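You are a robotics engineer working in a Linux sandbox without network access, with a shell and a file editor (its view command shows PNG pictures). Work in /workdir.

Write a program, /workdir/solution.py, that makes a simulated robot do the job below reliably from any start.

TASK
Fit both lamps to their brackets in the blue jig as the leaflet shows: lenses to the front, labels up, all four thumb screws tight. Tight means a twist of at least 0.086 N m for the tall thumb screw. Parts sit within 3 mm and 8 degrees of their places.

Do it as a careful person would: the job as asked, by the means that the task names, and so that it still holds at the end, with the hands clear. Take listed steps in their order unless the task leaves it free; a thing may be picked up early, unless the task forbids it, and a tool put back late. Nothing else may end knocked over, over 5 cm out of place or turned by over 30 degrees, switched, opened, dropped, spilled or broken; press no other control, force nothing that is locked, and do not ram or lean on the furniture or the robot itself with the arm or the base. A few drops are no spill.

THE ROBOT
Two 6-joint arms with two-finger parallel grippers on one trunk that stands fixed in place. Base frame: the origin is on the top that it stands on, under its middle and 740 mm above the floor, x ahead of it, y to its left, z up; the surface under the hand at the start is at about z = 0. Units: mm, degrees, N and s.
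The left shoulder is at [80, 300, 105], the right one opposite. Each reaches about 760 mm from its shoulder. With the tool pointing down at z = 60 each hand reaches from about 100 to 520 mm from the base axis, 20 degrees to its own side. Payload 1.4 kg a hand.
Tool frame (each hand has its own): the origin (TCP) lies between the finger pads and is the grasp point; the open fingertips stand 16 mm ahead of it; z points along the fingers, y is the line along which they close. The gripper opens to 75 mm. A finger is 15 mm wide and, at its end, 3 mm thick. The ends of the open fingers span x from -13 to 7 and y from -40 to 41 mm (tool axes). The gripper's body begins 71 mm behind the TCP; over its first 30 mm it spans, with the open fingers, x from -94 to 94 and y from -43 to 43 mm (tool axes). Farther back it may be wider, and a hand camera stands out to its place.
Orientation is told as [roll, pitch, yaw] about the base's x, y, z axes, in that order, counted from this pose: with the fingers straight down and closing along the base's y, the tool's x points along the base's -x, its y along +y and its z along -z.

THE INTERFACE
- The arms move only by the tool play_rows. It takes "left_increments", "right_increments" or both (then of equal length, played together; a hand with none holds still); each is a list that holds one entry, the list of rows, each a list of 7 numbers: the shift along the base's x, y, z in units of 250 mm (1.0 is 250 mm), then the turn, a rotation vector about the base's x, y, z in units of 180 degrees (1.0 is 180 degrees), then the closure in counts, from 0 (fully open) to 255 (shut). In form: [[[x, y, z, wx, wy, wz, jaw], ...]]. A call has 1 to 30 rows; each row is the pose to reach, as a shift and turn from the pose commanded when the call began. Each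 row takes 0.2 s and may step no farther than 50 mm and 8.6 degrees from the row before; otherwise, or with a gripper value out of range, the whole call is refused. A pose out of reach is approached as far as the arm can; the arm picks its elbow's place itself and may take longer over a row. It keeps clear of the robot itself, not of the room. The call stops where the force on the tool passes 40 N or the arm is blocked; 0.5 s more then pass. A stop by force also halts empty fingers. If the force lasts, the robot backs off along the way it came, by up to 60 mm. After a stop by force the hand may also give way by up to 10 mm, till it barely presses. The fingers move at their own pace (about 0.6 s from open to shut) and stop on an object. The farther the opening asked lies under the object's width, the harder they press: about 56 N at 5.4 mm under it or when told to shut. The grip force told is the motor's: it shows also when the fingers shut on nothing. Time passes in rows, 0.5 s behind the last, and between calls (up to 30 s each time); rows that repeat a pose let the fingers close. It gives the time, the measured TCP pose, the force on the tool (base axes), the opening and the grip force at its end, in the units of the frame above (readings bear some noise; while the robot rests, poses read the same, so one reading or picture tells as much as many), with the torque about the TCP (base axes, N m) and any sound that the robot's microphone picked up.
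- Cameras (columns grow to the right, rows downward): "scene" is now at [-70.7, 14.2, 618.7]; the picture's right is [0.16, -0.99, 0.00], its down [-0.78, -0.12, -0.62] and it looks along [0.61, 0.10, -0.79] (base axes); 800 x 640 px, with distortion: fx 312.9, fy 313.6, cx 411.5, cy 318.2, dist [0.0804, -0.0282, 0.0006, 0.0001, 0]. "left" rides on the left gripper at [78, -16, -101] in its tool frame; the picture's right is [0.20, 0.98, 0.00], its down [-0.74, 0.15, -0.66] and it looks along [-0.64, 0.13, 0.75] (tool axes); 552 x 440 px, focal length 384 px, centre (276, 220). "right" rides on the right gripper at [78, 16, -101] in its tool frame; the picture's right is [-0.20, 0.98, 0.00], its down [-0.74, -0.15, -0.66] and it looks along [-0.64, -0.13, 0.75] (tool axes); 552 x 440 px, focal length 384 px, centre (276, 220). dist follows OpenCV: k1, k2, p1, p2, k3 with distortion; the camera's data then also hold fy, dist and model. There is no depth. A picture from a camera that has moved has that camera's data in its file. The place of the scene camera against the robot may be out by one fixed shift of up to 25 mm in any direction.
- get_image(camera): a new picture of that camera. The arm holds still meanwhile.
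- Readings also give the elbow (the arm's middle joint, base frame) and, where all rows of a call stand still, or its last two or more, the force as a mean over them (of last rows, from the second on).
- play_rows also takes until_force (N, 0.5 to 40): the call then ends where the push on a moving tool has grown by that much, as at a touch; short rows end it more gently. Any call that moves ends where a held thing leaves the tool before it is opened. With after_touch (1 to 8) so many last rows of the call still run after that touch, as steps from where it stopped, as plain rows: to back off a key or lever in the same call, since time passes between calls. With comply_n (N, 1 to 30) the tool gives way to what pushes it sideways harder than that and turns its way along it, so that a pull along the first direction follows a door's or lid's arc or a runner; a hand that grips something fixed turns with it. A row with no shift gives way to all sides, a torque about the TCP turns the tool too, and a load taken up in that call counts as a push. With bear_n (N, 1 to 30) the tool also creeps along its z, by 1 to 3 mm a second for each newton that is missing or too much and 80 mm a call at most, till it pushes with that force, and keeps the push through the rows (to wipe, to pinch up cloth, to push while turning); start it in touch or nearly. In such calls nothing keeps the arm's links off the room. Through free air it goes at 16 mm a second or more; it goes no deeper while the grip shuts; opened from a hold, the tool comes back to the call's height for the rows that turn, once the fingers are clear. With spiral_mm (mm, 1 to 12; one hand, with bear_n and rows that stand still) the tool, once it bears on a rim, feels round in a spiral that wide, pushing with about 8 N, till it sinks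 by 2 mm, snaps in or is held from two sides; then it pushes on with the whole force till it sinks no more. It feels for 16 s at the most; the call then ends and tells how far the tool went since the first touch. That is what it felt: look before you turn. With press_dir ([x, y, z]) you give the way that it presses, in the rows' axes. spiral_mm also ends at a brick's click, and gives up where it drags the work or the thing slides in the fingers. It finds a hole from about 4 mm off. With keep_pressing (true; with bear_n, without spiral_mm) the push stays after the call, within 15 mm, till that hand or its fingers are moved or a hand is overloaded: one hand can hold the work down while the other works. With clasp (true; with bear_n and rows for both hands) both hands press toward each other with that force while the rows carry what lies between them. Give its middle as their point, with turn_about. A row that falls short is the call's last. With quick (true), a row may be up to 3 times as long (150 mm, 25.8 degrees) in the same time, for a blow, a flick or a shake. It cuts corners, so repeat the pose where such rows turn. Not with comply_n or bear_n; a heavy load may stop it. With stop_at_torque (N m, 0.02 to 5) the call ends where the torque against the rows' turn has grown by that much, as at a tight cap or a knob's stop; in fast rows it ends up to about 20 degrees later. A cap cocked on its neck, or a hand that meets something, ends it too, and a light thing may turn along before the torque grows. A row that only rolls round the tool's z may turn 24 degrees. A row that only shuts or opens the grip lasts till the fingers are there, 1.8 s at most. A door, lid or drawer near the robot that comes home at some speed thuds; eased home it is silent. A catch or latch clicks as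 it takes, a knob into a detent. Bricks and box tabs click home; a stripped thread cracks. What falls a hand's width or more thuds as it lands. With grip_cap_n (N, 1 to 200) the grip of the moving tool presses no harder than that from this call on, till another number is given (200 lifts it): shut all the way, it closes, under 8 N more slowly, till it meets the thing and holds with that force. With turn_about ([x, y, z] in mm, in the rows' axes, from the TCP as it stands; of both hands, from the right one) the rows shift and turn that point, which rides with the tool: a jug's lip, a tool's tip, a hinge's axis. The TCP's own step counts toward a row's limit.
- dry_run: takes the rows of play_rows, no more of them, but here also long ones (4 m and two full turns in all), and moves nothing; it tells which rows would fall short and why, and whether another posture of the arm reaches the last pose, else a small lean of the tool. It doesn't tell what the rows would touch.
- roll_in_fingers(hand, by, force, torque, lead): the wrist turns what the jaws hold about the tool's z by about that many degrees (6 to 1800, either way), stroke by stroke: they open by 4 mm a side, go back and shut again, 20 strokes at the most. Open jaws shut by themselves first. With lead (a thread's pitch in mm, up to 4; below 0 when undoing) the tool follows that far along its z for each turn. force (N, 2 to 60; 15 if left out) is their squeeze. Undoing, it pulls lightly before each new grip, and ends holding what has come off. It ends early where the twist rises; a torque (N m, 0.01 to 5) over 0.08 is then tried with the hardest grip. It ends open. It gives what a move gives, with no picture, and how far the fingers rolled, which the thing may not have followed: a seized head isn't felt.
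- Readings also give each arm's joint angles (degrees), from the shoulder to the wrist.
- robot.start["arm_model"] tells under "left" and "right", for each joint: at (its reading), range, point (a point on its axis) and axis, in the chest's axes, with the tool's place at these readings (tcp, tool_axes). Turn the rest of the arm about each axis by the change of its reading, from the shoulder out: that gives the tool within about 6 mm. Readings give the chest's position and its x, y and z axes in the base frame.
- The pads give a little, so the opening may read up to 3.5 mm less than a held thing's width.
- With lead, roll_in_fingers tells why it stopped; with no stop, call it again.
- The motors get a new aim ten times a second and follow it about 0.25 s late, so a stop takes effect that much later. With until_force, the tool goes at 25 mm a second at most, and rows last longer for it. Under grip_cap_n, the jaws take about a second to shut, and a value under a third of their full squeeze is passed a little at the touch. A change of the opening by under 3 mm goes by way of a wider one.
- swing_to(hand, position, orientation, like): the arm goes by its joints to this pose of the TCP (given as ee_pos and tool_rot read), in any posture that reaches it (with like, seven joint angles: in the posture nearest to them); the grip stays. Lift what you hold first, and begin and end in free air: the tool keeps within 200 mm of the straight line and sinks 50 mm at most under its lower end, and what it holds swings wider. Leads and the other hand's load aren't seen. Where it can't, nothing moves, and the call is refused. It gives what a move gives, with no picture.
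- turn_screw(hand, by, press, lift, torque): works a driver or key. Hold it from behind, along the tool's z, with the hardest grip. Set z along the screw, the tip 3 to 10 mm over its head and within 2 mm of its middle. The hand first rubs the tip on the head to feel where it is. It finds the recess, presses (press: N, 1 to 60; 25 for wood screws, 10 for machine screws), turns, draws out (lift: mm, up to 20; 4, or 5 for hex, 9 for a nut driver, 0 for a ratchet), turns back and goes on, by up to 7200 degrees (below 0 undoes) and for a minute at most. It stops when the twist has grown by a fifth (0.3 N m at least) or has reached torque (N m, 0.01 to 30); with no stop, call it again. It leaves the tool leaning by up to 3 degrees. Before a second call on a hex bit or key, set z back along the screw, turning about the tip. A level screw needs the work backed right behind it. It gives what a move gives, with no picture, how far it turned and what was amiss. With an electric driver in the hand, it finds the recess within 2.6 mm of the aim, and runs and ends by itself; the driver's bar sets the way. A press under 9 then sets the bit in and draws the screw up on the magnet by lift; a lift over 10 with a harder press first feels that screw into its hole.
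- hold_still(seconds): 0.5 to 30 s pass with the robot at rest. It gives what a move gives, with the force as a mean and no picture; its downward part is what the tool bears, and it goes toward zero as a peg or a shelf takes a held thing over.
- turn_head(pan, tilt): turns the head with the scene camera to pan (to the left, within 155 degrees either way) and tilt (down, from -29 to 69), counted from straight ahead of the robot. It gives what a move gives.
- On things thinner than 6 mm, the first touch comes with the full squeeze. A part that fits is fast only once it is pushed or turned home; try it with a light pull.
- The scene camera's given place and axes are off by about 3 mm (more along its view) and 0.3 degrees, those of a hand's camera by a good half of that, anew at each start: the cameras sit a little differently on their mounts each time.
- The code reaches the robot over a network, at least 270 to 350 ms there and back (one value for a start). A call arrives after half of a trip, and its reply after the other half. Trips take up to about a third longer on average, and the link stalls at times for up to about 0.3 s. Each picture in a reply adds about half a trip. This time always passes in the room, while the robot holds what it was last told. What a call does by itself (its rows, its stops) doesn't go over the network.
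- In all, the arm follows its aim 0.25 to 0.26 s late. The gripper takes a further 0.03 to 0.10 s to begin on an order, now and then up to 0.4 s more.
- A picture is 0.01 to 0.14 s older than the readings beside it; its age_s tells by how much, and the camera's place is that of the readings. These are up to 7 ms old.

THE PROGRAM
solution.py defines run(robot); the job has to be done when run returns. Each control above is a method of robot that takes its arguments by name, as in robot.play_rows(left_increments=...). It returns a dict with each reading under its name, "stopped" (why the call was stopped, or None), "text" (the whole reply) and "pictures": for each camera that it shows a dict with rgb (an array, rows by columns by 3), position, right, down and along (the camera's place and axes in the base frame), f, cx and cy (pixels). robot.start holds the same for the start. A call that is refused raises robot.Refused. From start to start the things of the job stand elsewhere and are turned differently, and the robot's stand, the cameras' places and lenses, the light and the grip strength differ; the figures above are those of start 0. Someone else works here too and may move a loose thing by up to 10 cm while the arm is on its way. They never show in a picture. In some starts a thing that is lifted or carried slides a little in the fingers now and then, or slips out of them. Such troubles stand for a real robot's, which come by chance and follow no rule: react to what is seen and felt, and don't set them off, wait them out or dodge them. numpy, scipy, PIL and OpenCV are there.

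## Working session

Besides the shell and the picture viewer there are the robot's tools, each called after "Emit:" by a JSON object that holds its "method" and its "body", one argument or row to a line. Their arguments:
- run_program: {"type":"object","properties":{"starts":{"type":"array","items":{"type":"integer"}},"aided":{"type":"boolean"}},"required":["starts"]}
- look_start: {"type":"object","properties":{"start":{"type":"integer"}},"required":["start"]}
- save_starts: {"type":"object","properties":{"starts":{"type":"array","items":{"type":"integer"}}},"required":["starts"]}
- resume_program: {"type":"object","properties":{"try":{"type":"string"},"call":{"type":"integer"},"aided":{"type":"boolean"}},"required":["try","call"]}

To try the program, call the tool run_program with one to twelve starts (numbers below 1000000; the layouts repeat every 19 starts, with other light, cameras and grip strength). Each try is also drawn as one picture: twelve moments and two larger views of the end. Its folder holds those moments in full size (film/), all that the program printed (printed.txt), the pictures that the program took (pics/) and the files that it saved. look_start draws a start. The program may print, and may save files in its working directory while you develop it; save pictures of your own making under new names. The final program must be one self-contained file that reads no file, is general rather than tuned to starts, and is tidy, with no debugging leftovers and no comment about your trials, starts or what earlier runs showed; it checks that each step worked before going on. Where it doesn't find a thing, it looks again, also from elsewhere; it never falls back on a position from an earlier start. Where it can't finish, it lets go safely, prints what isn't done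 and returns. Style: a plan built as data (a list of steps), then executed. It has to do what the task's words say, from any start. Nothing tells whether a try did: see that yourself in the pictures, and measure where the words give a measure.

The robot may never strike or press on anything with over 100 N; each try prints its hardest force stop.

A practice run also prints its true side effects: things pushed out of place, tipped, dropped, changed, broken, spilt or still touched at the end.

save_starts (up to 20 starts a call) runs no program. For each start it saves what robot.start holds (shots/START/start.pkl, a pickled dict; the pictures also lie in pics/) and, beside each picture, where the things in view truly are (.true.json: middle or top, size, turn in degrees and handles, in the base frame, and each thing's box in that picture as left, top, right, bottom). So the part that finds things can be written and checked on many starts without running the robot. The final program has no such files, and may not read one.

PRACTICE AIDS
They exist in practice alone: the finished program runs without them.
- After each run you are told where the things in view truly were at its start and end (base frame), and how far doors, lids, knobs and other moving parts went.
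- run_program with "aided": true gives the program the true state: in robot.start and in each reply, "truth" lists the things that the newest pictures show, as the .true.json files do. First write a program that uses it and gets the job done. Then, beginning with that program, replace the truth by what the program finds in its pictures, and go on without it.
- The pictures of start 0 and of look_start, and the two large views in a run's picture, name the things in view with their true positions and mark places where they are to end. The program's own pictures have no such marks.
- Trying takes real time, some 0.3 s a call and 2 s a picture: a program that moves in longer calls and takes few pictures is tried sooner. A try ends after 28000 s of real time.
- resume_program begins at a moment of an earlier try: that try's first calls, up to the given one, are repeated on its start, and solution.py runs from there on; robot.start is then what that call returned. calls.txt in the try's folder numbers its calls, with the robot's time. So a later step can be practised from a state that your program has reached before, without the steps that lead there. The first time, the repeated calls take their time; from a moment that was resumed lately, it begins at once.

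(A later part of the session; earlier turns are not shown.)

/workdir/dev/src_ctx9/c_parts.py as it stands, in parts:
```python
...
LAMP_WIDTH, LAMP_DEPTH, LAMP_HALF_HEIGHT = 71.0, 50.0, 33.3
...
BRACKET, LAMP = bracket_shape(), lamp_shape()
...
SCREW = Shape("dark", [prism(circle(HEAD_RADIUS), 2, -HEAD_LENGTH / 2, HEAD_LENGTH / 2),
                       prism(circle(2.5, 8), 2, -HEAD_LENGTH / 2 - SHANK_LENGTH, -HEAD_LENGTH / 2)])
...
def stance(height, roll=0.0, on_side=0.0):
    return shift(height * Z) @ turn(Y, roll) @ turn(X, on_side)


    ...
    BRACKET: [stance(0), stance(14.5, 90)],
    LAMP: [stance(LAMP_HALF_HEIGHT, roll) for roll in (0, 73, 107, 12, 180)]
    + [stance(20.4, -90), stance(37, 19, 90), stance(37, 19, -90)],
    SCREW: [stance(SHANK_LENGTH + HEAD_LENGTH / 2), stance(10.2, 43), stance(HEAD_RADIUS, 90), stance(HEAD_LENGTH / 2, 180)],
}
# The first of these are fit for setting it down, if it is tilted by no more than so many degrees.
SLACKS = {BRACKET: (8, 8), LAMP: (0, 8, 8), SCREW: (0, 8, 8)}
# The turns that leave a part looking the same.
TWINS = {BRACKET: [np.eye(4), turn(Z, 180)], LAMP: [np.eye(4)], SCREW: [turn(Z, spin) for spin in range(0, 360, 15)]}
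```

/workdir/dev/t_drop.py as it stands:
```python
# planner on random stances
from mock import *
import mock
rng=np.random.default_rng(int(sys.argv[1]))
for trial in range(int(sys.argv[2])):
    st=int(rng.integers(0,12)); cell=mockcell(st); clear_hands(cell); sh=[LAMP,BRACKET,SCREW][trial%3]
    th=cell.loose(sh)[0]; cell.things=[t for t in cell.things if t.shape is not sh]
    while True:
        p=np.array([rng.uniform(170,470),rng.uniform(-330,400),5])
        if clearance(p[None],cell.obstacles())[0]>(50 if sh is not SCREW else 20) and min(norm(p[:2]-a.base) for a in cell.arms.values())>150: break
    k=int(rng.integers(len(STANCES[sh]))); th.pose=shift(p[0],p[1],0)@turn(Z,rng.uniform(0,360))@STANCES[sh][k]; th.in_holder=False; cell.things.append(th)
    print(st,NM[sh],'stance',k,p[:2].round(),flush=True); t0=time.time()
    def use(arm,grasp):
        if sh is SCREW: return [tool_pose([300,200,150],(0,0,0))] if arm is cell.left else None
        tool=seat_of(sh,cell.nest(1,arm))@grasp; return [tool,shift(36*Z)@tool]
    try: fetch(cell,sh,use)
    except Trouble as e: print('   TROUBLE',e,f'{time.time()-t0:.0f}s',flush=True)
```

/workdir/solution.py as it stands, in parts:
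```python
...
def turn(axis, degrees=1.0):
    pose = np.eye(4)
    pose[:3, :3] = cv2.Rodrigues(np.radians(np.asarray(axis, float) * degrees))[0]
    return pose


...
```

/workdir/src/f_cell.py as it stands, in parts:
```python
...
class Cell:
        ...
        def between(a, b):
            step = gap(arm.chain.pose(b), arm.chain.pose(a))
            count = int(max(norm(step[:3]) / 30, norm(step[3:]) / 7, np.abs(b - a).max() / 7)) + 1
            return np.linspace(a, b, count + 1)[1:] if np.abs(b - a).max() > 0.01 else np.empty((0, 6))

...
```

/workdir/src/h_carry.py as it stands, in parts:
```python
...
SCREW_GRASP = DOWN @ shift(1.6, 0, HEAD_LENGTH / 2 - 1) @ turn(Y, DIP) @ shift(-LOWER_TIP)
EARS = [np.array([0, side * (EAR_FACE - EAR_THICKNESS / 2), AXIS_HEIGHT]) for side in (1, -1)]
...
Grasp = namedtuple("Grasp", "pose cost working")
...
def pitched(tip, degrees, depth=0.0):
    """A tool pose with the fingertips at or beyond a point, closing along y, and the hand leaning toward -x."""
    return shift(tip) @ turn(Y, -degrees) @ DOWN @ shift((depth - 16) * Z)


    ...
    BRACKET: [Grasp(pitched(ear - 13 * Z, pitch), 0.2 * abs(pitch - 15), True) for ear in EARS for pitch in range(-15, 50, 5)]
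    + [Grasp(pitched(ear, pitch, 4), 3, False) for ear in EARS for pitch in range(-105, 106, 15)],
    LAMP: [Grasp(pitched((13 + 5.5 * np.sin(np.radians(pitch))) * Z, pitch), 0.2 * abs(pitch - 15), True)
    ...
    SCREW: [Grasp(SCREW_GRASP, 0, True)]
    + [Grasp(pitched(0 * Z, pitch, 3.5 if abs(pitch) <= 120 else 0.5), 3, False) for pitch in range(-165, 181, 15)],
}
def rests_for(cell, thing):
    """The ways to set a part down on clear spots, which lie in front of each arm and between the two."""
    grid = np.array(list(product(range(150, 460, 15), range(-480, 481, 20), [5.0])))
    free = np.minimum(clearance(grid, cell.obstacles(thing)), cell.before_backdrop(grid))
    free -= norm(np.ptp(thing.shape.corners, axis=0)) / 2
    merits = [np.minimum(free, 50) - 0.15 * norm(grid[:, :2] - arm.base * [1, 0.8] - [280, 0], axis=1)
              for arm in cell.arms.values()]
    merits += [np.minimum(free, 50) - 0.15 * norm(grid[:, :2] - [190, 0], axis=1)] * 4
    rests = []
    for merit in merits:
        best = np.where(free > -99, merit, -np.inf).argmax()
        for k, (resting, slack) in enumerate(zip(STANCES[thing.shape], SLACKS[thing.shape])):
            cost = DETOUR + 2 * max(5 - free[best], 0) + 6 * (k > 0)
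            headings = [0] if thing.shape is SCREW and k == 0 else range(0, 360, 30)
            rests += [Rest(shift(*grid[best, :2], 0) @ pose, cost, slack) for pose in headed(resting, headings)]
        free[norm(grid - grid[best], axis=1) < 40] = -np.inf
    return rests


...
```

```bash
cd /workdir; python - <<'E'
from dev.ed import *
between('src/c_parts.py','    LAMP: [stance(LAMP_HALF','    SCREW: [stance(SHANK','''    LAMP: [stance(LAMP_HALF_HEIGHT, roll) for roll in (0, 73, 107, 180)]
    + [stance(20.4, -90), stance(37, 19, 90), stance(37, 19, -90), stance(LAMP_HALF_HEIGHT, 12)],
''')
between('src/c_parts.py','# The first of these','# The turns that','''# By how many degrees a part may be tilted when it is set down in each of these stances.
SLACKS = {BRACKET: (16, 8), LAMP: (0, 8, 8, 0, 0, 0, 0, 0), SCREW: (0, 12, 12, 0)}
''')
sub('src/h_carry.py','range(-480, 481, 20)','range(-420, 421, 20)')
sub('src/h_carry.py','range(-105, 106, 15)','range(-110, 111, 10)')
sub('src/h_carry.py',"range(-165, 181, 15)","range(-170, 181, 10)")
E
cd dev; export OMP_NUM_THREADS=1 OPENBLAS_NUM_THREADS=1; (timeout 400 python t_drop.py 1 21 > /tmp/m1.txt 2>&1 &  timeout 400 python t_drop.py 2 21 > /tmp/m2.txt 2>&1; wait); cat /tmp/m1.txt /tmp/m2.txt | grep -A1 stance | grep -v "^--" | cut -c1-270
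```

```text
5 lamp stance 4 [ 455. -225.]
    lamp 39 n101 0.9s  take r (455,-225) tilt90 lean45 c9 put r (345,-140) tilt0 lean45 c27 take l* (345,-140) tilt0 lean25 c2
2 bracket stance 0 [297. 274.]
7 screw stance 2 [331. -89.]
    screw 35 n152 1.5s  take r (331,-89) tilt90 lean30 c7 put r (180,40) tilt43 lean17 c27 take l* (180,40) tilt43 lean13 c1
1 lamp stance 2 [464. 372.]
    lamp 43 n29 0.4s  take l (464,372) tilt107 lean2 c6 put l (345,240) tilt73 lean32 c28 take l* (345,240) tilt73 lean33 c8
3 bracket stance 1 [205. 125.]
    bracket 39 n210 1.5s  take r (205,125) tilt90 lean40 c6 put r (150,-40) tilt16 lean34 c31 take l* (150,-40) tilt0 lean15 c0
4 screw stance 2 [189. 138.]
    screw 39 n181 1.3s  take r (189,138) tilt90 lean10 c6 put r (180,-40) tilt46 lean34 c31 take l* (180,-40) tilt43 lean13 c0
2 lamp stance 4 [248. 283.]
    lamp 72 n305 2.2s  take l (248,283) tilt90 lean30 c5 put l (345,240) tilt90 lean30 c29 take l (345,240) tilt90 lean45 c8 put l (285,100) tilt0 lean45 c27 take r* (285,100) tilt0 lean20 c1
8 bracket stance 1 [ 396. -222.]
    bracket 61 n632 3.9s  take r (396,-222) tilt90 lean10 c6 put r (150,80) tilt90 lean10 c26 take l* (150,80) tilt90 lean45 c27
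0 screw stance 2 [ 406. -190.]
    screw 35 n157 1.8s  take r (406,-190) tilt90 lean30 c6 put r (180,0) tilt43 lean17 c26 take l* (180,0) tilt43 lean13 c2
4 lamp stance 1 [428. 310.]
    lamp 37 n170 1.2s  take l (428,310) tilt73 lean28 c3 put l (360,220) tilt0 lean45 c27 take l* (360,220) tilt0 lean25 c5
7 bracket stance 0 [172. 141.]
4 screw stance 3 [ 255. -173.]
    screw 79 n562 4.0s  take r (255,-173) tilt180 lean40 c7 put r (285,-240) tilt102 lean38 c39 take r (285,-240) tilt90 lean30 c5 put r (180,0) tilt43 lean17 c26 take l* (180,0) tilt43 lean13 c2
10 lamp stance 6 [ 459. -220.]
    lamp 80 n525 3.5s  take r (459,-220) tilt90 lean4 c4 put r (420,-280) tilt90 lean4 c30 take r (420,-280) tilt90 lean41 c8 put r (420,-280) tilt73 lean34 c29 take r* (420,-280) tilt73 lean33 c8
4 bracket stance 1 [177. 162.]
    bracket 59 n613 3.3s  take l (177,162) tilt90 lean0 c3 put l (150,-40) tilt90 lean0 c26 take r* (150,-40) tilt90 lean45 c28
11 screw stance 3 [244. 231.]
    screw 85 n669 4.8s  take l (244,231) tilt180 lean30 c6 put l (345,-240) tilt102 lean48 c46 take r (345,-240) tilt90 lean20 c4 put r (180,100) tilt43 lean27 c27 take l* (180,100) tilt43 lean13 c2
10 lamp stance 6 [ 172. -138.]
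    lamp 51 n59 0.6s  take r (172,-138) tilt90 lean26 c5 put r (420,-280) tilt75 lean39 c36 take r* (420,-280) tilt73 lean33 c9
7 bracket stance 0 [299. 303.]
1 screw stance 3 [229. 397.]
    screw 83 n909 6.6s  take l (229,397) tilt180 lean40 c8 put l (285,260) tilt102 lean38 c37 take l (285,260) tilt90 lean20 c6 put l (285,260) tilt43 lean27 c28 take l* (285,260) tilt43 lean13 c3
1 lamp stance 2 [399. 179.]
    lamp 43 n111 0.9s  take l (399,179) tilt107 lean2 c5 put l (150,-20) tilt73 lean32 c27 take r* (150,-20) tilt73 lean33 c9
1 bracket stance 0 [296. 155.]
2 screw stance 2 [343. 379.]
    screw 38 n298 2.5s  take l (343,379) tilt90 lean20 c6 put l (330,260) tilt43 lean27 c28 take l* (330,260) tilt43 lean13 c3
10 lamp stance 2 [260. 264.]
    lamp 42 n121 1.1s  take l (260,264) tilt107 lean17 c4 put l (150,0) tilt73 lean17 c27 take r* (150,0) tilt73 lean33 c9
4 bracket stance 1 [ 187. -129.]
    bracket 59 n610 3.4s  take r (187,-129) tilt90 lean20 c3 put r (255,-240) tilt90 lean20 c28 take r* (255,-240) tilt90 lean45 c26
3 screw stance 2 [215. -14.]
    screw 35 n146 1.4s  take r (215,-14) tilt90 lean30 c3 put r (180,-40) tilt43 lean17 c30 take l* (180,-40) tilt43 lean13 c0
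11 lamp stance 3 [360. 376.]
    lamp 81 n387 3.1s  take l (360,376) tilt180 lean30 c5 put l (345,300) tilt115 lean35 c32 take l (345,300) tilt107 lean17 c7 put l (345,300) tilt73 lean17 c28 take l* (345,300) tilt73 lean33 c8
4 bracket stance 0 [ 201. -183.]
6 screw stance 2 [348. 299.]
    screw 36 n82 0.8s  take l (348,299) tilt90 lean20 c4 put l (345,340) tilt43 lean27 c28 take l* (345,340) tilt43 lean13 c3
5 lamp stance 7 [354. 275.]
    lamp 31 n145 1.4s  take l (354,275) tilt12 lean3 c3 put l (150,60) tilt0 lean15 c20 take r* (150,60) tilt0 lean35 c6
1 bracket stance 1 [182. 182.]
    bracket 60 n634 3.8s  take l (182,182) tilt90 lean20 c4 put l (270,300) tilt90 lean20 c28 take l* (270,300) tilt90 lean45 c27
3 screw stance 3 [421. -49.]
    screw 81 n878 6.0s  take r (421,-49) tilt180 lean40 c9 put r (240,-300) tilt102 lean38 c39 take r (240,-300) tilt90 lean20 c4 put r (180,0) tilt43 lean27 c27 take l* (180,0) tilt43 lean13 c1
9 lamp stance 4 [ 420. -257.]
    lamp 132 n1703 10.8s  take r (420,-257) tilt90 lean15 c4 put r (330,120) tilt90 lean15 c27 take l (330,120) tilt90 lean45 c39 put l (330,120) tilt0 lean45 c33 take l (330,120) tilt0 lean0 c3 put l (330,120) tilt0 lean0 c23 take r* (330,120) tilt0 lean20 c1
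6 bracket stance 0 [322. 374.]
1 screw stance 2 [ 337. -299.]
    screw 36 n142 1.3s  take r (337,-299) tilt90 lean20 c6 put r (180,0) tilt43 lean27 c26 take l* (180,0) tilt43 lean13 c2
5 lamp stance 7 [ 405. -321.]
    lamp 31 n175 1.6s  take r (405,-321) tilt12 lean12 c6 put r (150,60) tilt0 lean0 c21 take l* (150,60) tilt0 lean25 c3
5 bracket stance 0 [ 418. -249.]
6 screw stance 3 [304. -98.]
    screw 81 n804 5.6s  take r (304,-98) tilt180 lean40 c8 put r (345,-240) tilt102 lean38 c39 take r (345,-240) tilt90 lean30 c5 put r (180,0) tilt43 lean17 c26 take l* (180,0) tilt43 lean13 c2
8 lamp stance 3 [256. 334.]
    lamp 110 n209 1.5s  take l (256,334) tilt180 lean15 c4 put l (360,240) tilt180 lean15 c29 take l (360,240) tilt180 lean45 c10 put l (360,240) tilt107 lean28 c26 take l (360,240) tilt107 lean2 c3 put l (150,0) tilt73 lean32 c27 take r* (150,0) tilt73 lean33 c9
3 bracket stance 0 [186. 383.]
    bracket 26 n134 1.0s  take l (186,383) tilt0 lean10 c4 put l (300,240) tilt0 lean10 c21 take l* (300,240) tilt0 lean15 c0
11 screw stance 0 [286.  -4.]
10 lamp stance 6 [334. 248.]
    lamp 80 n392 2.4s  take l (334,248) tilt90 lean11 c4 put l (345,240) tilt90 lean11 c29 take l (345,240) tilt90 lean41 c8 put l (345,240) tilt73 lean34 c29 take l* (345,240) tilt73 lean28 c8
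9 bracket stance 1 [352. 376.]
    bracket 60 n608 3.6s  take l (352,376) tilt90 lean0 c3 put l (315,280) tilt90 lean0 c29 take l* (315,280) tilt90 lean45 c26
4 screw stance 3 [338. 191.]
    screw 93 n1000 6.4s  take r (338,191) tilt180 lean40 c20 put r (285,-240) tilt102 lean38 c39 take r (285,-240) tilt90 lean30 c5 put r (180,0) tilt43 lean17 c26 take l* (180,0) tilt43 lean13 c2
```

```bash
cd /workdir; python - <<'E'
from dev.ed import *
between('src/h_carry.py','GRASPS = {','def rests_for','''PITCHES = {pitch: 0.2 * abs(pitch - 15) + 0.6 * max(pitch - 30, 0) for pitch in range(-15, 50, 5)}  # with their costs
GRASPS = {
    BRACKET: [Grasp(pitched(ear - 13 * Z, pitch), PITCHES[pitch], True) for ear, pitch in product(EARS, PITCHES)]
    + [Grasp(pitched(ear, pitch, 4), 3, False) for ear, pitch in product(EARS, range(-110, 111, 10))],
    LAMP: [Grasp(pitched((13 + 5.5 * np.sin(np.radians(pitch))) * Z, pitch), PITCHES[pitch], True) for pitch in PITCHES]
    + [Grasp(turn(X, roll) @ turn(Z, flip) @ pitched(0 * Z, pitch, 5), 3, False)
       for roll, flip, pitch in product((0, 90), (0, 180), range(0, 360, 15))],
    SCREW: [Grasp(SCREW_GRASP, 0, True)]
    + [Grasp(pitched(0 * Z, pitch, 3.5 if abs(pitch) <= 120 else 0.5), 3, False) for pitch in range(-170, 181, 10)],
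}


''')
E
dev/mk.sh rec.py; python -m pyflakes solution.py 2>/dev/null | head
```

```text
2140 solution.py
```

Emit:
{"method": "run_program", "body": {
  "starts": [114,116,120,121,122,123,124,125,126,128,129,132],
  "aided": true
}}

```text
start 114: the program ran to its end; ended at 1486 s after 540 calls; force stops 0; side effects: none; picture: runs/035_start114/film.png
truly, at the start (base frame, mm): steel lamp bracket middle [269.0, 204.0, 28.0], turned 89.0 degrees; taped spot lamp middle [413.0, 151.0, 33.0], turned -68.0 degrees; steel lamp bracket middle [202.0, 192.0, 28.0], turned -62.0 degrees; taped spot lamp middle [409.0, 263.0, 33.0], turned -115.0 degrees; tall thumb screw middle [250.0, -267.0, 17.0], turned -76.0 degrees; tall thumb screw middle [237.0, -218.0, 17.0], turned -76.0 degrees; tall thumb screw middle [225.0, -170.0, 17.0], turned -76.0 degrees; tall thumb screw middle [212.0, -121.0, 17.0], turned -76.0 degrees; screw holder middle [231.0, -194.0, 8.0], turned -76.0 degrees; leaflet middle [611.0, 16.0, 133.0], turned -92.0 degrees
truly, at the end (base frame, mm): steel lamp bracket middle [299.0, 20.0, 90.0], turned 90.0 degrees; taped spot lamp middle [305.0, 20.0, 108.0], turned -90.0 degrees; steel lamp bracket middle [435.0, 20.0, 90.0], turned -90.0 degrees; taped spot lamp middle [441.0, 19.0, 108.0], turned -90.0 degrees; tall thumb screw middle [250.0, -267.0, 17.0], turned -75.0 degrees; tall thumb screw middle [237.0, -218.0, 17.0], turned -75.0 degrees; tall thumb screw middle [370.0, -239.0, 9.0], turned -34.0 degrees; tall thumb screw middle [191.0, 115.0, 9.0], turned -151.0 degrees; scrap tray middle [357.0, -765.0, 18.0], turned -87.0 degrees; screw holder middle [231.0, -194.0, 8.0], turned -75.0 degrees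; round reflector middle [277.0, -920.0, 9.0], turned -90.0 degrees; frosted lens middle [367.0, -920.0, 7.0], turned -90.0 degrees; leaflet middle [611.0, 16.0, 133.0], turned -92.0 degrees
[40 95s] DONE
Could not put a lamp into the front bracket: the fingers do not get around the part.
[357 978s] []
[459 1263s] []
[540 1485s] []

start 116: the program ran to its end; ended at 2019 s after 681 calls; force stops 0; side effects: none; picture: runs/035_start116/film.png
truly, at the start (base frame, mm): steel lamp bracket middle [198.0, -2.0, 28.0], turned -76.0 degrees; taped spot lamp middle [375.0, 105.0, 33.0], turned -104.0 degrees; steel lamp bracket middle [171.0, 203.0, 28.0], turned -35.0 degrees; taped spot lamp middle [417.0, 205.0, 33.0], turned -132.0 degrees; tall thumb screw middle [392.0, -382.0, 17.0], turned -60.0 degrees; tall thumb screw middle [367.0, -339.0, 17.0], turned -60.0 degrees; tall thumb screw middle [342.0, -296.0, 17.0], turned -60.0 degrees; tall thumb screw middle [316.0, -252.0, 17.0], turned -60.0 degrees; screw holder middle [354.0, -317.0, 8.0], turned -60.0 degrees; leaflet middle [597.0, -113.0, 133.0], turned -92.0 degrees
truly, at the end (base frame, mm): steel lamp bracket middle [299.0, -80.0, 90.0], turned -90.0 degrees; taped spot lamp middle [441.0, -80.0, 108.0], turned -90.0 degrees; steel lamp bracket middle [435.0, -80.0, 90.0], turned -90.0 degrees; taped spot lamp middle [352.0, 239.0, 27.0], turned 0.0 degrees; tall thumb screw middle [389.0, -382.0, 17.0], turned -61.0 degrees; tall thumb screw middle [366.0, -338.0, 17.0], turned -61.0 degrees; tall thumb screw middle [231.0, -171.0, 7.0], turned -58.0 degrees; tall thumb screw middle [234.0, -425.0, 9.0], turned -96.0 degrees; screw holder middle [353.0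, -317.0, 8.0], turned -61.0 degrees; scrap tray middle [357.0, -865.0, 18.0], turned -87.0 degrees; leaflet middle [597.0, -113.0, 133.0], turned -92.0 degrees
[40 96s] DONE
Could not put a lamp into the rear bracket: the part does not come to hand.
[681 2018s] ions, key=lambda option: option[0])[1])
    ~~~~~~~~~~~^^^^^^^^^^^^^^^^^^^^^^^^^^^^^^^^^^^^^^^^^^^^^^^^^^^^
  File "solution.py", line 887, in travel
    arm.play(arm.led(np.vstack([path, goal, goal])))
    ~~~~~~~~^^^^^^^^^^^^^^^^^^^^^^^^^^^^^^^^^^^^^^^^
  File "solution.py", line 1958, in _pl
    try: return _play(s,path,*a,**k)
                ~~~~~^^^^^^^^^^^^^^^
  File "solution.py", line 555, in play
    reply = self.robot.play_rows(**{f"{self.hand}_increments": [np.array(increments).tolist()]})
  File "solution.py", line 1923, in g
    if _N['t']>_N.get('cap',3400): raise RuntimeError('time cap')
                                   ^^^^^^^^^^^^^^^^^^^^^^^^^^^^^^
RuntimeError: time cap

start 120: the program ran to its end; ended at 2004 s after 684 calls; force stops 0; side effects: none; picture: runs/035_start120/film.png
truly, at the start (base frame, mm): steel lamp bracket middle [204.0, 114.0, 28.0], turned -30.0 degrees; taped spot lamp middle [398.0, 157.0, 33.0], turned -49.0 degrees; steel lamp bracket middle [295.0, 261.0, 28.0], turned -60.0 degrees; taped spot lamp middle [433.0, 304.0, 33.0], turned -97.0 degrees; tall thumb screw middle [204.0, -250.0, 17.0], turned -74.0 degrees; tall thumb screw middle [190.0, -202.0, 17.0], turned -74.0 degrees; tall thumb screw middle [177.0, -154.0, 17.0], turned -74.0 degrees; tall thumb screw middle [380.0, -156.0, 9.0], turned -161.0 degrees; leaflet middle [616.0, 135.0, 133.0], turned -92.0 degrees; screw holder middle [183.0, -178.0, 8.0], turned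 -74.0 degrees
truly, at the end (base frame, mm): steel lamp bracket middle [435.0, 20.0, 90.0], turned -90.0 degrees; taped spot lamp middle [305.0, 20.0, 108.0], turned -90.0 degrees; steel lamp bracket middle [299.0, 20.0, 90.0], turned -90.0 degrees; taped spot lamp middle [441.0, 20.0, 108.0], turned -90.0 degrees; tall thumb screw middle [204.0, -250.0, 17.0], turned -74.0 degrees; tall thumb screw middle [190.0, -202.0, 17.0], turned -74.0 degrees; tall thumb screw middle [178.0, 75.0, 7.0], turned 7.0 degrees; tall thumb screw middle [180.0, -1.0, 9.0], turned 66.0 degrees; screw holder middle [183.0, -178.0, 8.0], turned -74.0 degrees; white tray middle [57.0, 745.0, 13.0], turned -90.0 degrees
[40 95s] DONE
[245 637s] []
[347 923s] []
Could not screw left: the part does not come to hand.
[684 2004s] ions, key=lambda option: option[0])[1])
    ~~~~~~~~~~~^^^^^^^^^^^^^^^^^^^^^^^^^^^^^^^^^^^^^^^^^^^^^^^^^^^^
  File "solution.py", line 887, in travel
    arm.play(arm.led(np.vstack([path, goal, goal])))
    ~~~~~~~~^^^^^^^^^^^^^^^^^^^^^^^^^^^^^^^^^^^^^^^^
  File "solution.py", line 1958, in _pl
    try: return _play(s,path,*a,**k)
                ~~~~~^^^^^^^^^^^^^^^
  File "solution.py", line 555, in play
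    reply = self.robot.play_rows(**{f"{self.hand}_increments": [np.array(increments).tolist()]})
  File "solution.py", line 1923, in g
    if _N['t']>_N.get('cap',3400): raise RuntimeError('time cap')
                                   ^^^^^^^^^^^^^^^^^^^^^^^^^^^^^^
RuntimeError: time cap

start 121: the program ran to its end; ended at 2019 s after 679 calls; force stops 0; side effects: none; picture: runs/035_start121/film.png
truly, at the start (base frame, mm): steel lamp bracket middle [280.0, 137.0, 28.0], turned -82.0 degrees; taped spot lamp middle [366.0, 134.0, 33.0], turned -82.0 degrees; steel lamp bracket middle [228.0, 299.0, 28.0], turned -110.0 degrees; taped spot lamp middle [358.0, 233.0, 33.0], turned -62.0 degrees; tall thumb screw middle [172.0, -169.0, 17.0], turned -98.0 degrees; tall thumb screw middle [179.0, -120.0, 17.0], turned -98.0 degrees; tall thumb screw middle [186.0, -70.0, 17.0], turned -98.0 degrees; tall thumb screw middle [315.0, -77.0, 9.0], turned -73.0 degrees; screw holder middle [182.0, -95.0, 8.0], turned -98.0 degrees; leaflet middle [619.0, -7.0, 133.0], turned -94.0 degrees
truly, at the end (base frame, mm): steel lamp bracket middle [435.0, 20.0, 90.0], turned -90.0 degrees; taped spot lamp middle [187.0, 162.0, 27.0], turned -29.0 degrees; steel lamp bracket middle [299.0, 20.0, 90.0], turned -90.0 degrees; taped spot lamp middle [441.0, 19.0, 108.0], turned -90.0 degrees; tall thumb screw middle [320.0, -248.0, 7.0], turned -158.0 degrees; tall thumb screw middle [349.0, -136.0, 7.0], turned -62.0 degrees; tall thumb screw middle [185.0, -70.0, 17.0], turned -98.0 degrees; tall thumb screw middle [315.0, -77.0, 9.0], turned -73.0 degrees; scrap tray middle [357.0, -765.0, 18.0], turned -87.0 degrees; screw holder middle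 [182.0, -94.0, 8.0], turned -98.0 degrees; round reflector middle [277.0, -920.0, 9.0], turned -90.0 degrees; frosted lens middle [367.0, -920.0, 7.0], turned -90.0 degrees
[40 98s] DONE
Could not put a lamp into the front bracket: the part does not go into its nest.
Could not put a lamp into the front bracket: the part does not go into its nest.
[679 2019s] ions, key=lambda option: option[0])[1])
    ~~~~~~~~~~~^^^^^^^^^^^^^^^^^^^^^^^^^^^^^^^^^^^^^^^^^^^^^^^^^^^^
  File "solution.py", line 887, in travel
    arm.play(arm.led(np.vstack([path, goal, goal])))
    ~~~~~~~~^^^^^^^^^^^^^^^^^^^^^^^^^^^^^^^^^^^^^^^^
  File "solution.py", line 1958, in _pl
    try: return _play(s,path,*a,**k)
                ~~~~~^^^^^^^^^^^^^^^
  File "solution.py", line 555, in play
    reply = self.robot.play_rows(**{f"{self.hand}_increments": [np.array(increments).tolist()]})
  File "solution.py", line 1923, in g
    if _N['t']>_N.get('cap',3400): raise RuntimeError('time cap')
                                   ^^^^^^^^^^^^^^^^^^^^^^^^^^^^^^
RuntimeError: time cap

start 122: the program ran to its end; ended at 1167 s after 444 calls; force stops 0; side effects: none; picture: runs/035_start122/film.png
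truly, at the start (base frame, mm): steel lamp bracket middle [177.0, 112.0, 28.0], turned -80.0 degrees; taped spot lamp middle [368.0, 187.0, 33.0], turned -107.0 degrees; steel lamp bracket middle [216.0, 238.0, 28.0], turned 58.0 degrees; taped spot lamp middle [492.0, 317.0, 33.0], turned -61.0 degrees; tall thumb screw middle [233.0, -244.0, 17.0], turned -56.0 degrees; tall thumb screw middle [205.0, -203.0, 17.0], turned -56.0 degrees; tall thumb screw middle [177.0, -162.0, 17.0], turned -56.0 degrees; tall thumb screw middle [149.0, -120.0, 17.0], turned -56.0 degrees; screw holder middle [191.0, -182.0, 8.0], turned -56.0 degrees; leaflet middle [599.0, -50.0, 133.0], turned -92.0 degrees
truly, at the end (base frame, mm): taped spot lamp middle [305.0, 19.0, 108.0], turned -90.0 degrees; taped spot lamp middle [441.0, 20.0, 108.0], turned -90.0 degrees; tall thumb screw middle [233.0, -244.0, 17.0], turned -56.0 degrees; tall thumb screw middle [203.0, 135.0, 9.0], turned -16.0 degrees; tall thumb screw middle [353.0, -297.0, 9.0], turned 19.0 degrees; tall thumb screw middle [149.0, -120.0, 17.0], turned -56.0 degrees; scrap tray middle [357.0, -765.0, 18.0], turned -87.0 degrees; screw holder middle [191.0, -182.0, 8.0], turned -56.0 degrees; round reflector middle [277.0, -920.0, 9.0], turned -90.0 degrees; frosted lens middle [367.0, -920.0, 7.0], turned -90.0 degrees; leaflet middle [599.0, -50.0, 133.0], turned -92.0 degrees
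[40 96s] DONE
[323 838s] []
[359 937s] []
[444 1166s] []

start 123: the program ran to its end; ended at 1240 s after 467 calls; force stops 0; side effects: none; picture: runs/035_start123/film.png
truly, at the start (base frame, mm): steel lamp bracket middle [199.0, 107.0, 28.0], turned -122.0 degrees; taped spot lamp middle [286.0, 134.0, 33.0], turned -101.0 degrees; steel lamp bracket middle [310.0, 244.0, 28.0], turned 32.0 degrees; taped spot lamp middle [394.0, 155.0, 33.0], turned -98.0 degrees; tall thumb screw middle [295.0, -325.0, 17.0], turned -75.0 degrees; tall thumb screw middle [281.0, -277.0, 17.0], turned -75.0 degrees; tall thumb screw middle [268.0, -229.0, 17.0], turned -75.0 degrees; tall thumb screw middle [366.0, -103.0, 9.0], turned 0.0 degrees; screw holder middle [275.0, -253.0, 8.0], turned -75.0 degrees; leaflet middle [561.0, 58.0, 133.0], turned -88.0 degrees
truly, at the end (base frame, mm): steel lamp bracket middle [249.0, -30.0, 90.0], turned -90.0 degrees; taped spot lamp middle [391.0, -30.0, 108.0], turned -90.0 degrees; steel lamp bracket middle [385.0, -30.0, 90.0], turned 90.0 degrees; taped spot lamp middle [255.0, -31.0, 108.0], turned -90.0 degrees; tall thumb screw middle [294.0, -325.0, 17.0], turned -75.0 degrees; tall thumb screw middle [281.0, -277.0, 17.0], turned -75.0 degrees; tall thumb screw middle [168.0, 120.0, 9.0], turned -31.0 degrees; tall thumb screw middle [414.0, -196.0, 9.0], turned 103.0 degrees; scrap tray middle [307.0, -815.0, 18.0], turned -87.0 degrees; leaflet middle [561.0, 58.0, 133.0], turned -88.0 degrees; screw holder middle [274.0, -253.0, 8.0], turned -75.0 degrees; round reflector middle [227.0, -970.0, 9.0], turned -90.0 degrees
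[40 96s] DONE
[275 706s] []
[378 992s] []
[467 1239s] []

start 124: the program ran to its end; ended at 1077 s after 409 calls; force stops 0; side effects: none; picture: runs/035_start124/film.png
truly, at the start (base frame, mm): steel lamp bracket middle [187.0, 137.0, 28.0], turned 8.0 degrees; taped spot lamp middle [387.0, 174.0, 33.0], turned -115.0 degrees; steel lamp bracket middle [163.0, 222.0, 28.0], turned -70.0 degrees; taped spot lamp middle [350.0, 268.0, 33.0], turned -92.0 degrees; tall thumb screw middle [257.0, -251.0, 17.0], turned -110.0 degrees; tall thumb screw middle [274.0, -204.0, 17.0], turned -110.0 degrees; tall thumb screw middle [291.0, -157.0, 17.0], turned -110.0 degrees; tall thumb screw middle [394.0, -139.0, 9.0], turned -22.0 degrees; screw holder middle [282.0, -180.0, 8.0], turned -110.0 degrees; leaflet middle [586.0, 119.0, 133.0], turned -81.0 degrees
truly, at the end (base frame, mm): steel lamp bracket middle [435.0, 20.0, 90.0], turned 90.0 degrees; taped spot lamp middle [441.0, 19.0, 108.0], turned -90.0 degrees; steel lamp bracket middle [299.0, 20.0, 90.0], turned -90.0 degrees; taped spot lamp middle [305.0, 20.0, 108.0], turned -90.0 degrees; tall thumb screw middle [257.0, -251.0, 17.0], turned -110.0 degrees; tall thumb screw middle [274.0, -204.0, 17.0], turned -110.0 degrees; tall thumb screw middle [291.0, -157.0, 17.0], turned -110.0 degrees; tall thumb screw middle [176.0, -40.0, 9.0], turned 176.0 degrees; scrap tray middle [357.0, -765.0, 18.0], turned -87.0 degrees; round reflector middle [277.0, -920.0, 9.0], turned -90.0 degrees; frosted lens middle [367.0, -920.0, 7.0], turned -90.0 degrees
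[40 96s] DONE
[220 595s] []
[266 732s] []
Could not screw left: no such part is in sight.
Could not screw left: no such part is in sight.
Could not screw left: no such part is in sight.
Could not screw left: no such part is in sight.
[407 1075s] ['screw left']

start 125: the program ran to its end; ended at 2002 s after 619 calls; force stops 0; side effects: none; picture: runs/035_start125/film.png
truly, at the start (base frame, mm): steel lamp bracket middle [175.0, 233.0, 28.0], turned -64.0 degrees; taped spot lamp middle [387.0, 261.0, 33.0], turned -95.0 degrees; steel lamp bracket middle [204.0, 377.0, 28.0], turned -66.0 degrees; taped spot lamp middle [464.0, 387.0, 33.0], turned -55.0 degrees; tall thumb screw middle [204.0, -105.0, 17.0], turned -59.0 degrees; tall thumb screw middle [178.0, -62.0, 17.0], turned -59.0 degrees; tall thumb screw middle [153.0, -18.0, 17.0], turned -59.0 degrees; tall thumb screw middle [336.0, -32.0, 9.0], turned 169.0 degrees; leaflet middle [625.0, 191.0, 133.0], turned -92.0 degrees; screw holder middle [166.0, -40.0, 8.0], turned -59.0 degrees
truly, at the end (base frame, mm): steel lamp bracket middle [435.0, 120.0, 90.0], turned -90.0 degrees; taped spot lamp middle [441.0, 121.0, 108.0], turned -90.0 degrees; steel lamp bracket middle [299.0, 120.0, 90.0], turned -90.0 degrees; taped spot lamp middle [305.0, 120.0, 108.0], turned -90.0 degrees; tall thumb screw middle [204.0, -105.0, 17.0], turned -59.0 degrees; tall thumb screw middle [178.0, -62.0, 17.0], turned -59.0 degrees; tall thumb screw middle [153.0, -18.0, 17.0], turned -59.0 degrees; tall thumb screw middle [336.0, -32.0, 9.0], turned 169.0 degrees; scrap tray middle [357.0, -665.0, 18.0], turned -87.0 degrees; round reflector middle [277.0, -820.0, 9.0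], turned -90.0 degrees; frosted lens middle [367.0, -820.0, 7.0], turned -90.0 degrees
[40 99s] DONE
Could not put a bracket into the front nest: the part does not go into its nest.
[296 798s] []
Could not screw right: the part does not come to hand.
[619 2002s]                                       ~~~^^^^^^^^^
  File "solution.py", line 1122, in examine
    arm.open_to(75)
    ~~~~~~~~~~~^^^^
  File "solution.py", line 647, in open_to
    self.play([self.command], [width])
    ~~~~~~~~~^^^^^^^^^^^^^^^^^^^^^^^^^
  File "solution.py", line 1958, in _pl
    try: return _play(s,path,*a,**k)
                ~~~~~^^^^^^^^^^^^^^^
  File "solution.py", line 555, in play
    reply = self.robot.play_rows(**{f"{self.hand}_increments": [np.array(increments).tolist()]})
  File "solution.py", line 1923, in g
    if _N['t']>_N.get('cap',3400): raise RuntimeError('time cap')
                                   ^^^^^^^^^^^^^^^^^^^^^^^^^^^^^^
RuntimeError: time cap

start 126: the program ran to its end; ended at 1676 s after 596 calls; force stops 0; side effects: none; picture: runs/035_start126/film.png
truly, at the start (base frame, mm): steel lamp bracket middle [236.0, 268.0, 28.0], turned 65.0 degrees; taped spot lamp middle [383.0, 273.0, 33.0], turned -64.0 degrees; taped spot lamp middle [401.0, 429.0, 33.0], turned -94.0 degrees; tall thumb screw middle [166.0, -60.0, 17.0], turned -83.0 degrees; tall thumb screw middle [160.0, -10.0, 17.0], turned -83.0 degrees; tall thumb screw middle [155.0, 39.0, 17.0], turned -83.0 degrees; tall thumb screw middle [238.0, 20.0, 9.0], turned 67.0 degrees; leaflet middle [608.0, 157.0, 133.0], turned -94.0 degrees; screw holder middle [158.0, 14.0, 8.0], turned -83.0 degrees
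truly, at the end (base frame, mm): steel lamp bracket middle [299.0, 120.0, 90.0], turned -90.0 degrees; taped spot lamp middle [305.0, 119.0, 108.0], turned -90.0 degrees; steel lamp bracket middle [435.0, 120.0, 90.0], turned 90.0 degrees; taped spot lamp middle [441.0, 120.0, 108.0], turned -90.0 degrees; tall thumb screw middle [166.0, -60.0, 17.0], turned -83.0 degrees; tall thumb screw middle [160.0, -10.0, 17.0], turned -83.0 degrees; tall thumb screw middle [155.0, 39.0, 17.0], turned -83.0 degrees; tall thumb screw middle [333.0, -244.0, 9.0], turned -140.0 degrees; scrap tray middle [357.0, -665.0, 18.0], turned -87.0 degrees; round reflector middle [277.0, -820.0, 9.0], turned -90.0 degrees; frosted lens middle [367.0, -820.0, 7.0], turned -90.0 degrees
[40 97s] DONE
[422 1230s] []
[454 1323s] []
Could not screw left: no such part is in sight.
Could not screw left: no such part is in sight.
Could not screw left: no such part is in sight.
Could not screw left: no such part is in sight.
[594 1674s] ['screw left']

start 128: the program ran to its end; ended at 2001 s after 705 calls; force stops 0; side effects: wb screw1r is still touched; picture: runs/035_start128/film.png
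truly, at the start (base frame, mm): steel lamp bracket middle [230.0, 244.0, 28.0], turned -17.0 degrees; taped spot lamp middle [446.0, 256.0, 33.0], turned -104.0 degrees; steel lamp bracket middle [346.0, 399.0, 28.0], turned -139.0 degrees; taped spot lamp middle [362.0, 287.0, 33.0], turned -95.0 degrees; tall thumb screw middle [373.0, -267.0, 17.0], turned -112.0 degrees; tall thumb screw middle [392.0, -221.0, 17.0], turned -112.0 degrees; tall thumb screw middle [411.0, -174.0, 17.0], turned -112.0 degrees; tall thumb screw middle [318.0, -34.0, 9.0], turned -88.0 degrees; screw holder middle [401.0, -198.0, 8.0], turned -112.0 degrees; leaflet middle [604.0, 128.0, 133.0], turned -90.0 degrees
truly, at the end (base frame, mm): steel lamp bracket middle [299.0, 70.0, 90.0], turned -90.0 degrees; taped spot lamp middle [441.0, 70.0, 108.0], turned -90.0 degrees; steel lamp bracket middle [435.0, 70.0, 90.0], turned -90.0 degrees; taped spot lamp middle [305.0, 70.0, 108.0], turned -90.0 degrees; tall thumb screw middle [373.0, -266.0, 17.0], turned -112.0 degrees; tall thumb screw middle [270.0, -236.0, 9.0], turned -9.0 degrees; tall thumb screw middle [284.0, -154.0, 9.0], turned -107.0 degrees; tall thumb screw middle [355.0, 245.0, 47.0], turned 100.0 degrees; scrap tray middle [357.0, -715.0, 18.0], turned -87.0 degrees; leaflet middle [604.0, 128.0, 133.0], turned -90.0 degrees; round reflector middle [277.0, -870.0, 9.0], turned -90.0 degrees; frosted lens middle [367.0, -870.0, 7.0], turned -90.0 degrees; screw holder middle [402.0, -197.0, 8.0], turned -112.0 degrees
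[40 95s] DONE
Could not put a bracket into the front nest: the fingers do not get around the part.
Could not put a lamp into the rear bracket: the left hand was stopped in row 6 (left hand): the held thing left the tool; the commanded pose is now the measured one.
[557 1595s] []
[599 1722s] []
Could not screw left: the fingers did not close on the part.
[705 2001s] ; return o
  File "solution.py", line 1405, in take_screw
    arm.move(shift(25 * Z) @ arm.pose)
    ~~~~~~~~^^^^^^^^^^^^^^^^^^^^^^^^^^
  File "solution.py", line 605, in move
    self.play(commands + commands[-1:])
    ~~~~~~~~~^^^^^^^^^^^^^^^^^^^^^^^^^^
  File "solution.py", line 1958, in _pl
    try: return _play(s,path,*a,**k)
                ~~~~~^^^^^^^^^^^^^^^
  File "solution.py", line 555, in play
    reply = self.robot.play_rows(**{f"{self.hand}_increments": [np.array(increments).tolist()]})
  File "solution.py", line 1923, in g
    if _N['t']>_N.get('cap',3400): raise RuntimeError('time cap')
                                   ^^^^^^^^^^^^^^^^^^^^^^^^^^^^^^
RuntimeError: time cap

start 129: the program ran to its end; ended at 2002 s after 663 calls; force stops 0; side effects: none; picture: runs/035_start129/film.png
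truly, at the start (base frame, mm): steel lamp bracket middle [209.0, 250.0, 28.0], turned 12.0 degrees; taped spot lamp middle [411.0, 252.0, 33.0], turned -112.0 degrees; steel lamp bracket middle [210.0, 357.0, 28.0], turned -70.0 degrees; taped spot lamp middle [383.0, 371.0, 33.0], turned -100.0 degrees; tall thumb screw middle [192.0, -130.0, 17.0], turned -69.0 degrees; tall thumb screw middle [174.0, -83.0, 17.0], turned -69.0 degrees; tall thumb screw middle [156.0, -37.0, 17.0], turned -69.0 degrees; tall thumb screw middle [292.0, -52.0, 9.0], turned 151.0 degrees; leaflet middle [605.0, 124.0, 133.0], turned -95.0 degrees; screw holder middle [165.0, -60.0, 8.0], turned -69.0 degrees; scrap tray middle [357.0, -715.0, 18.0], turned -87.0 degrees
truly, at the end (base frame, mm): steel lamp bracket middle [299.0, 70.0, 90.0], turned 90.0 degrees; taped spot lamp middle [305.0, 71.0, 108.0], turned -90.0 degrees; steel lamp bracket middle [435.0, 70.0, 90.0], turned -90.0 degrees; taped spot lamp middle [441.0, 70.0, 108.0], turned -90.0 degrees; tall thumb screw middle [192.0, -130.0, 17.0], turned -69.0 degrees; tall thumb screw middle [341.0, -231.0, 7.0], turned -162.0 degrees; tall thumb screw middle [156.0, -37.0, 17.0], turned -68.0 degrees; tall thumb screw middle [346.0, -127.0, 7.0], turned 152.0 degrees; screw holder middle [165.0, -60.0, 8.0], turned -68.0 degrees; white tray middle [57.0, 795.0, 13.0], turned -90.0 degrees; leaflet middle [605.0, 124.0, 133.0], turned -95.0 degrees
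[40 98s] DONE
Could not put a lamp into the front bracket: the part is not where it was seen.
[439 1220s] []
Could not screw right: the part does not come to hand.
[663 2002s]                                       ~~~^^^^^^^^^
  File "solution.py", line 1122, in examine
    arm.open_to(75)
    ~~~~~~~~~~~^^^^
  File "solution.py", line 647, in open_to
    self.play([self.command], [width])
    ~~~~~~~~~^^^^^^^^^^^^^^^^^^^^^^^^^
  File "solution.py", line 1958, in _pl
    try: return _play(s,path,*a,**k)
                ~~~~~^^^^^^^^^^^^^^^
  File "solution.py", line 555, in play
    reply = self.robot.play_rows(**{f"{self.hand}_increments": [np.array(increments).tolist()]})
  File "solution.py", line 1923, in g
    if _N['t']>_N.get('cap',3400): raise RuntimeError('time cap')
                                   ^^^^^^^^^^^^^^^^^^^^^^^^^^^^^^
RuntimeError: time cap

start 132: the program ran to its end; ended at 1503 s after 597 calls; force stops 0; side effects: none; picture: runs/035_start132/film.png
truly, at the start (base frame, mm): steel lamp bracket middle [161.0, 133.0, 28.0], turned -96.0 degrees; taped spot lamp middle [325.0, 156.0, 33.0], turned -91.0 degrees; steel lamp bracket middle [139.0, 244.0, 28.0], turned -96.0 degrees; taped spot lamp middle [282.0, 270.0, 33.0], turned -77.0 degrees; tall thumb screw middle [257.0, -359.0, 17.0], turned -80.0 degrees; tall thumb screw middle [249.0, -310.0, 17.0], turned -80.0 degrees; tall thumb screw middle [240.0, -261.0, 17.0], turned -80.0 degrees; tall thumb screw middle [231.0, -211.0, 17.0], turned -80.0 degrees; screw holder middle [244.0, -285.0, 8.0], turned -80.0 degrees; leaflet middle [546.0, -55.0, 133.0], turned -95.0 degrees
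truly, at the end (base frame, mm): steel lamp bracket middle [385.0, -30.0, 90.0], turned -90.0 degrees; taped spot lamp middle [255.0, -29.0, 108.0], turned -90.0 degrees; steel lamp bracket middle [249.0, -30.0, 90.0], turned -90.0 degrees; taped spot lamp middle [391.0, -31.0, 108.0], turned -90.0 degrees; tall thumb screw middle [257.0, -359.0, 17.0], turned -80.0 degrees; tall thumb screw middle [249.0, -310.0, 17.0], turned -80.0 degrees; tall thumb screw middle [240.0, -261.0, 17.0], turned -80.0 degrees; tall thumb screw middle [231.0, -211.0, 17.0], turned -80.0 degrees; scrap tray middle [307.0, -815.0, 18.0], turned -87.0 degrees; screw holder middle [244.0, -285.0, 8.0], turned -80.0 degrees; round reflector middle [227.0, -970.0, 9.0], turned -90.0 degrees; frosted lens middle [317.0, -970.0, 7.0], turned -90.0 degrees
[40 95s] DONE
[298 798s] []
Could not screw right: no such part is in sight.
Could not screw right: no such part is in sight.
Could not screw right: no such part is in sight.
Could not screw right: no such part is in sight.
[454 1168s] ['screw right']
Could not screw left: no such part is in sight.
Could not screw left: no such part is in sight.
Could not screw left: no such part is in sight.
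Could not screw left: no such part is in sight.
[595 1501s] ['screw left']
```

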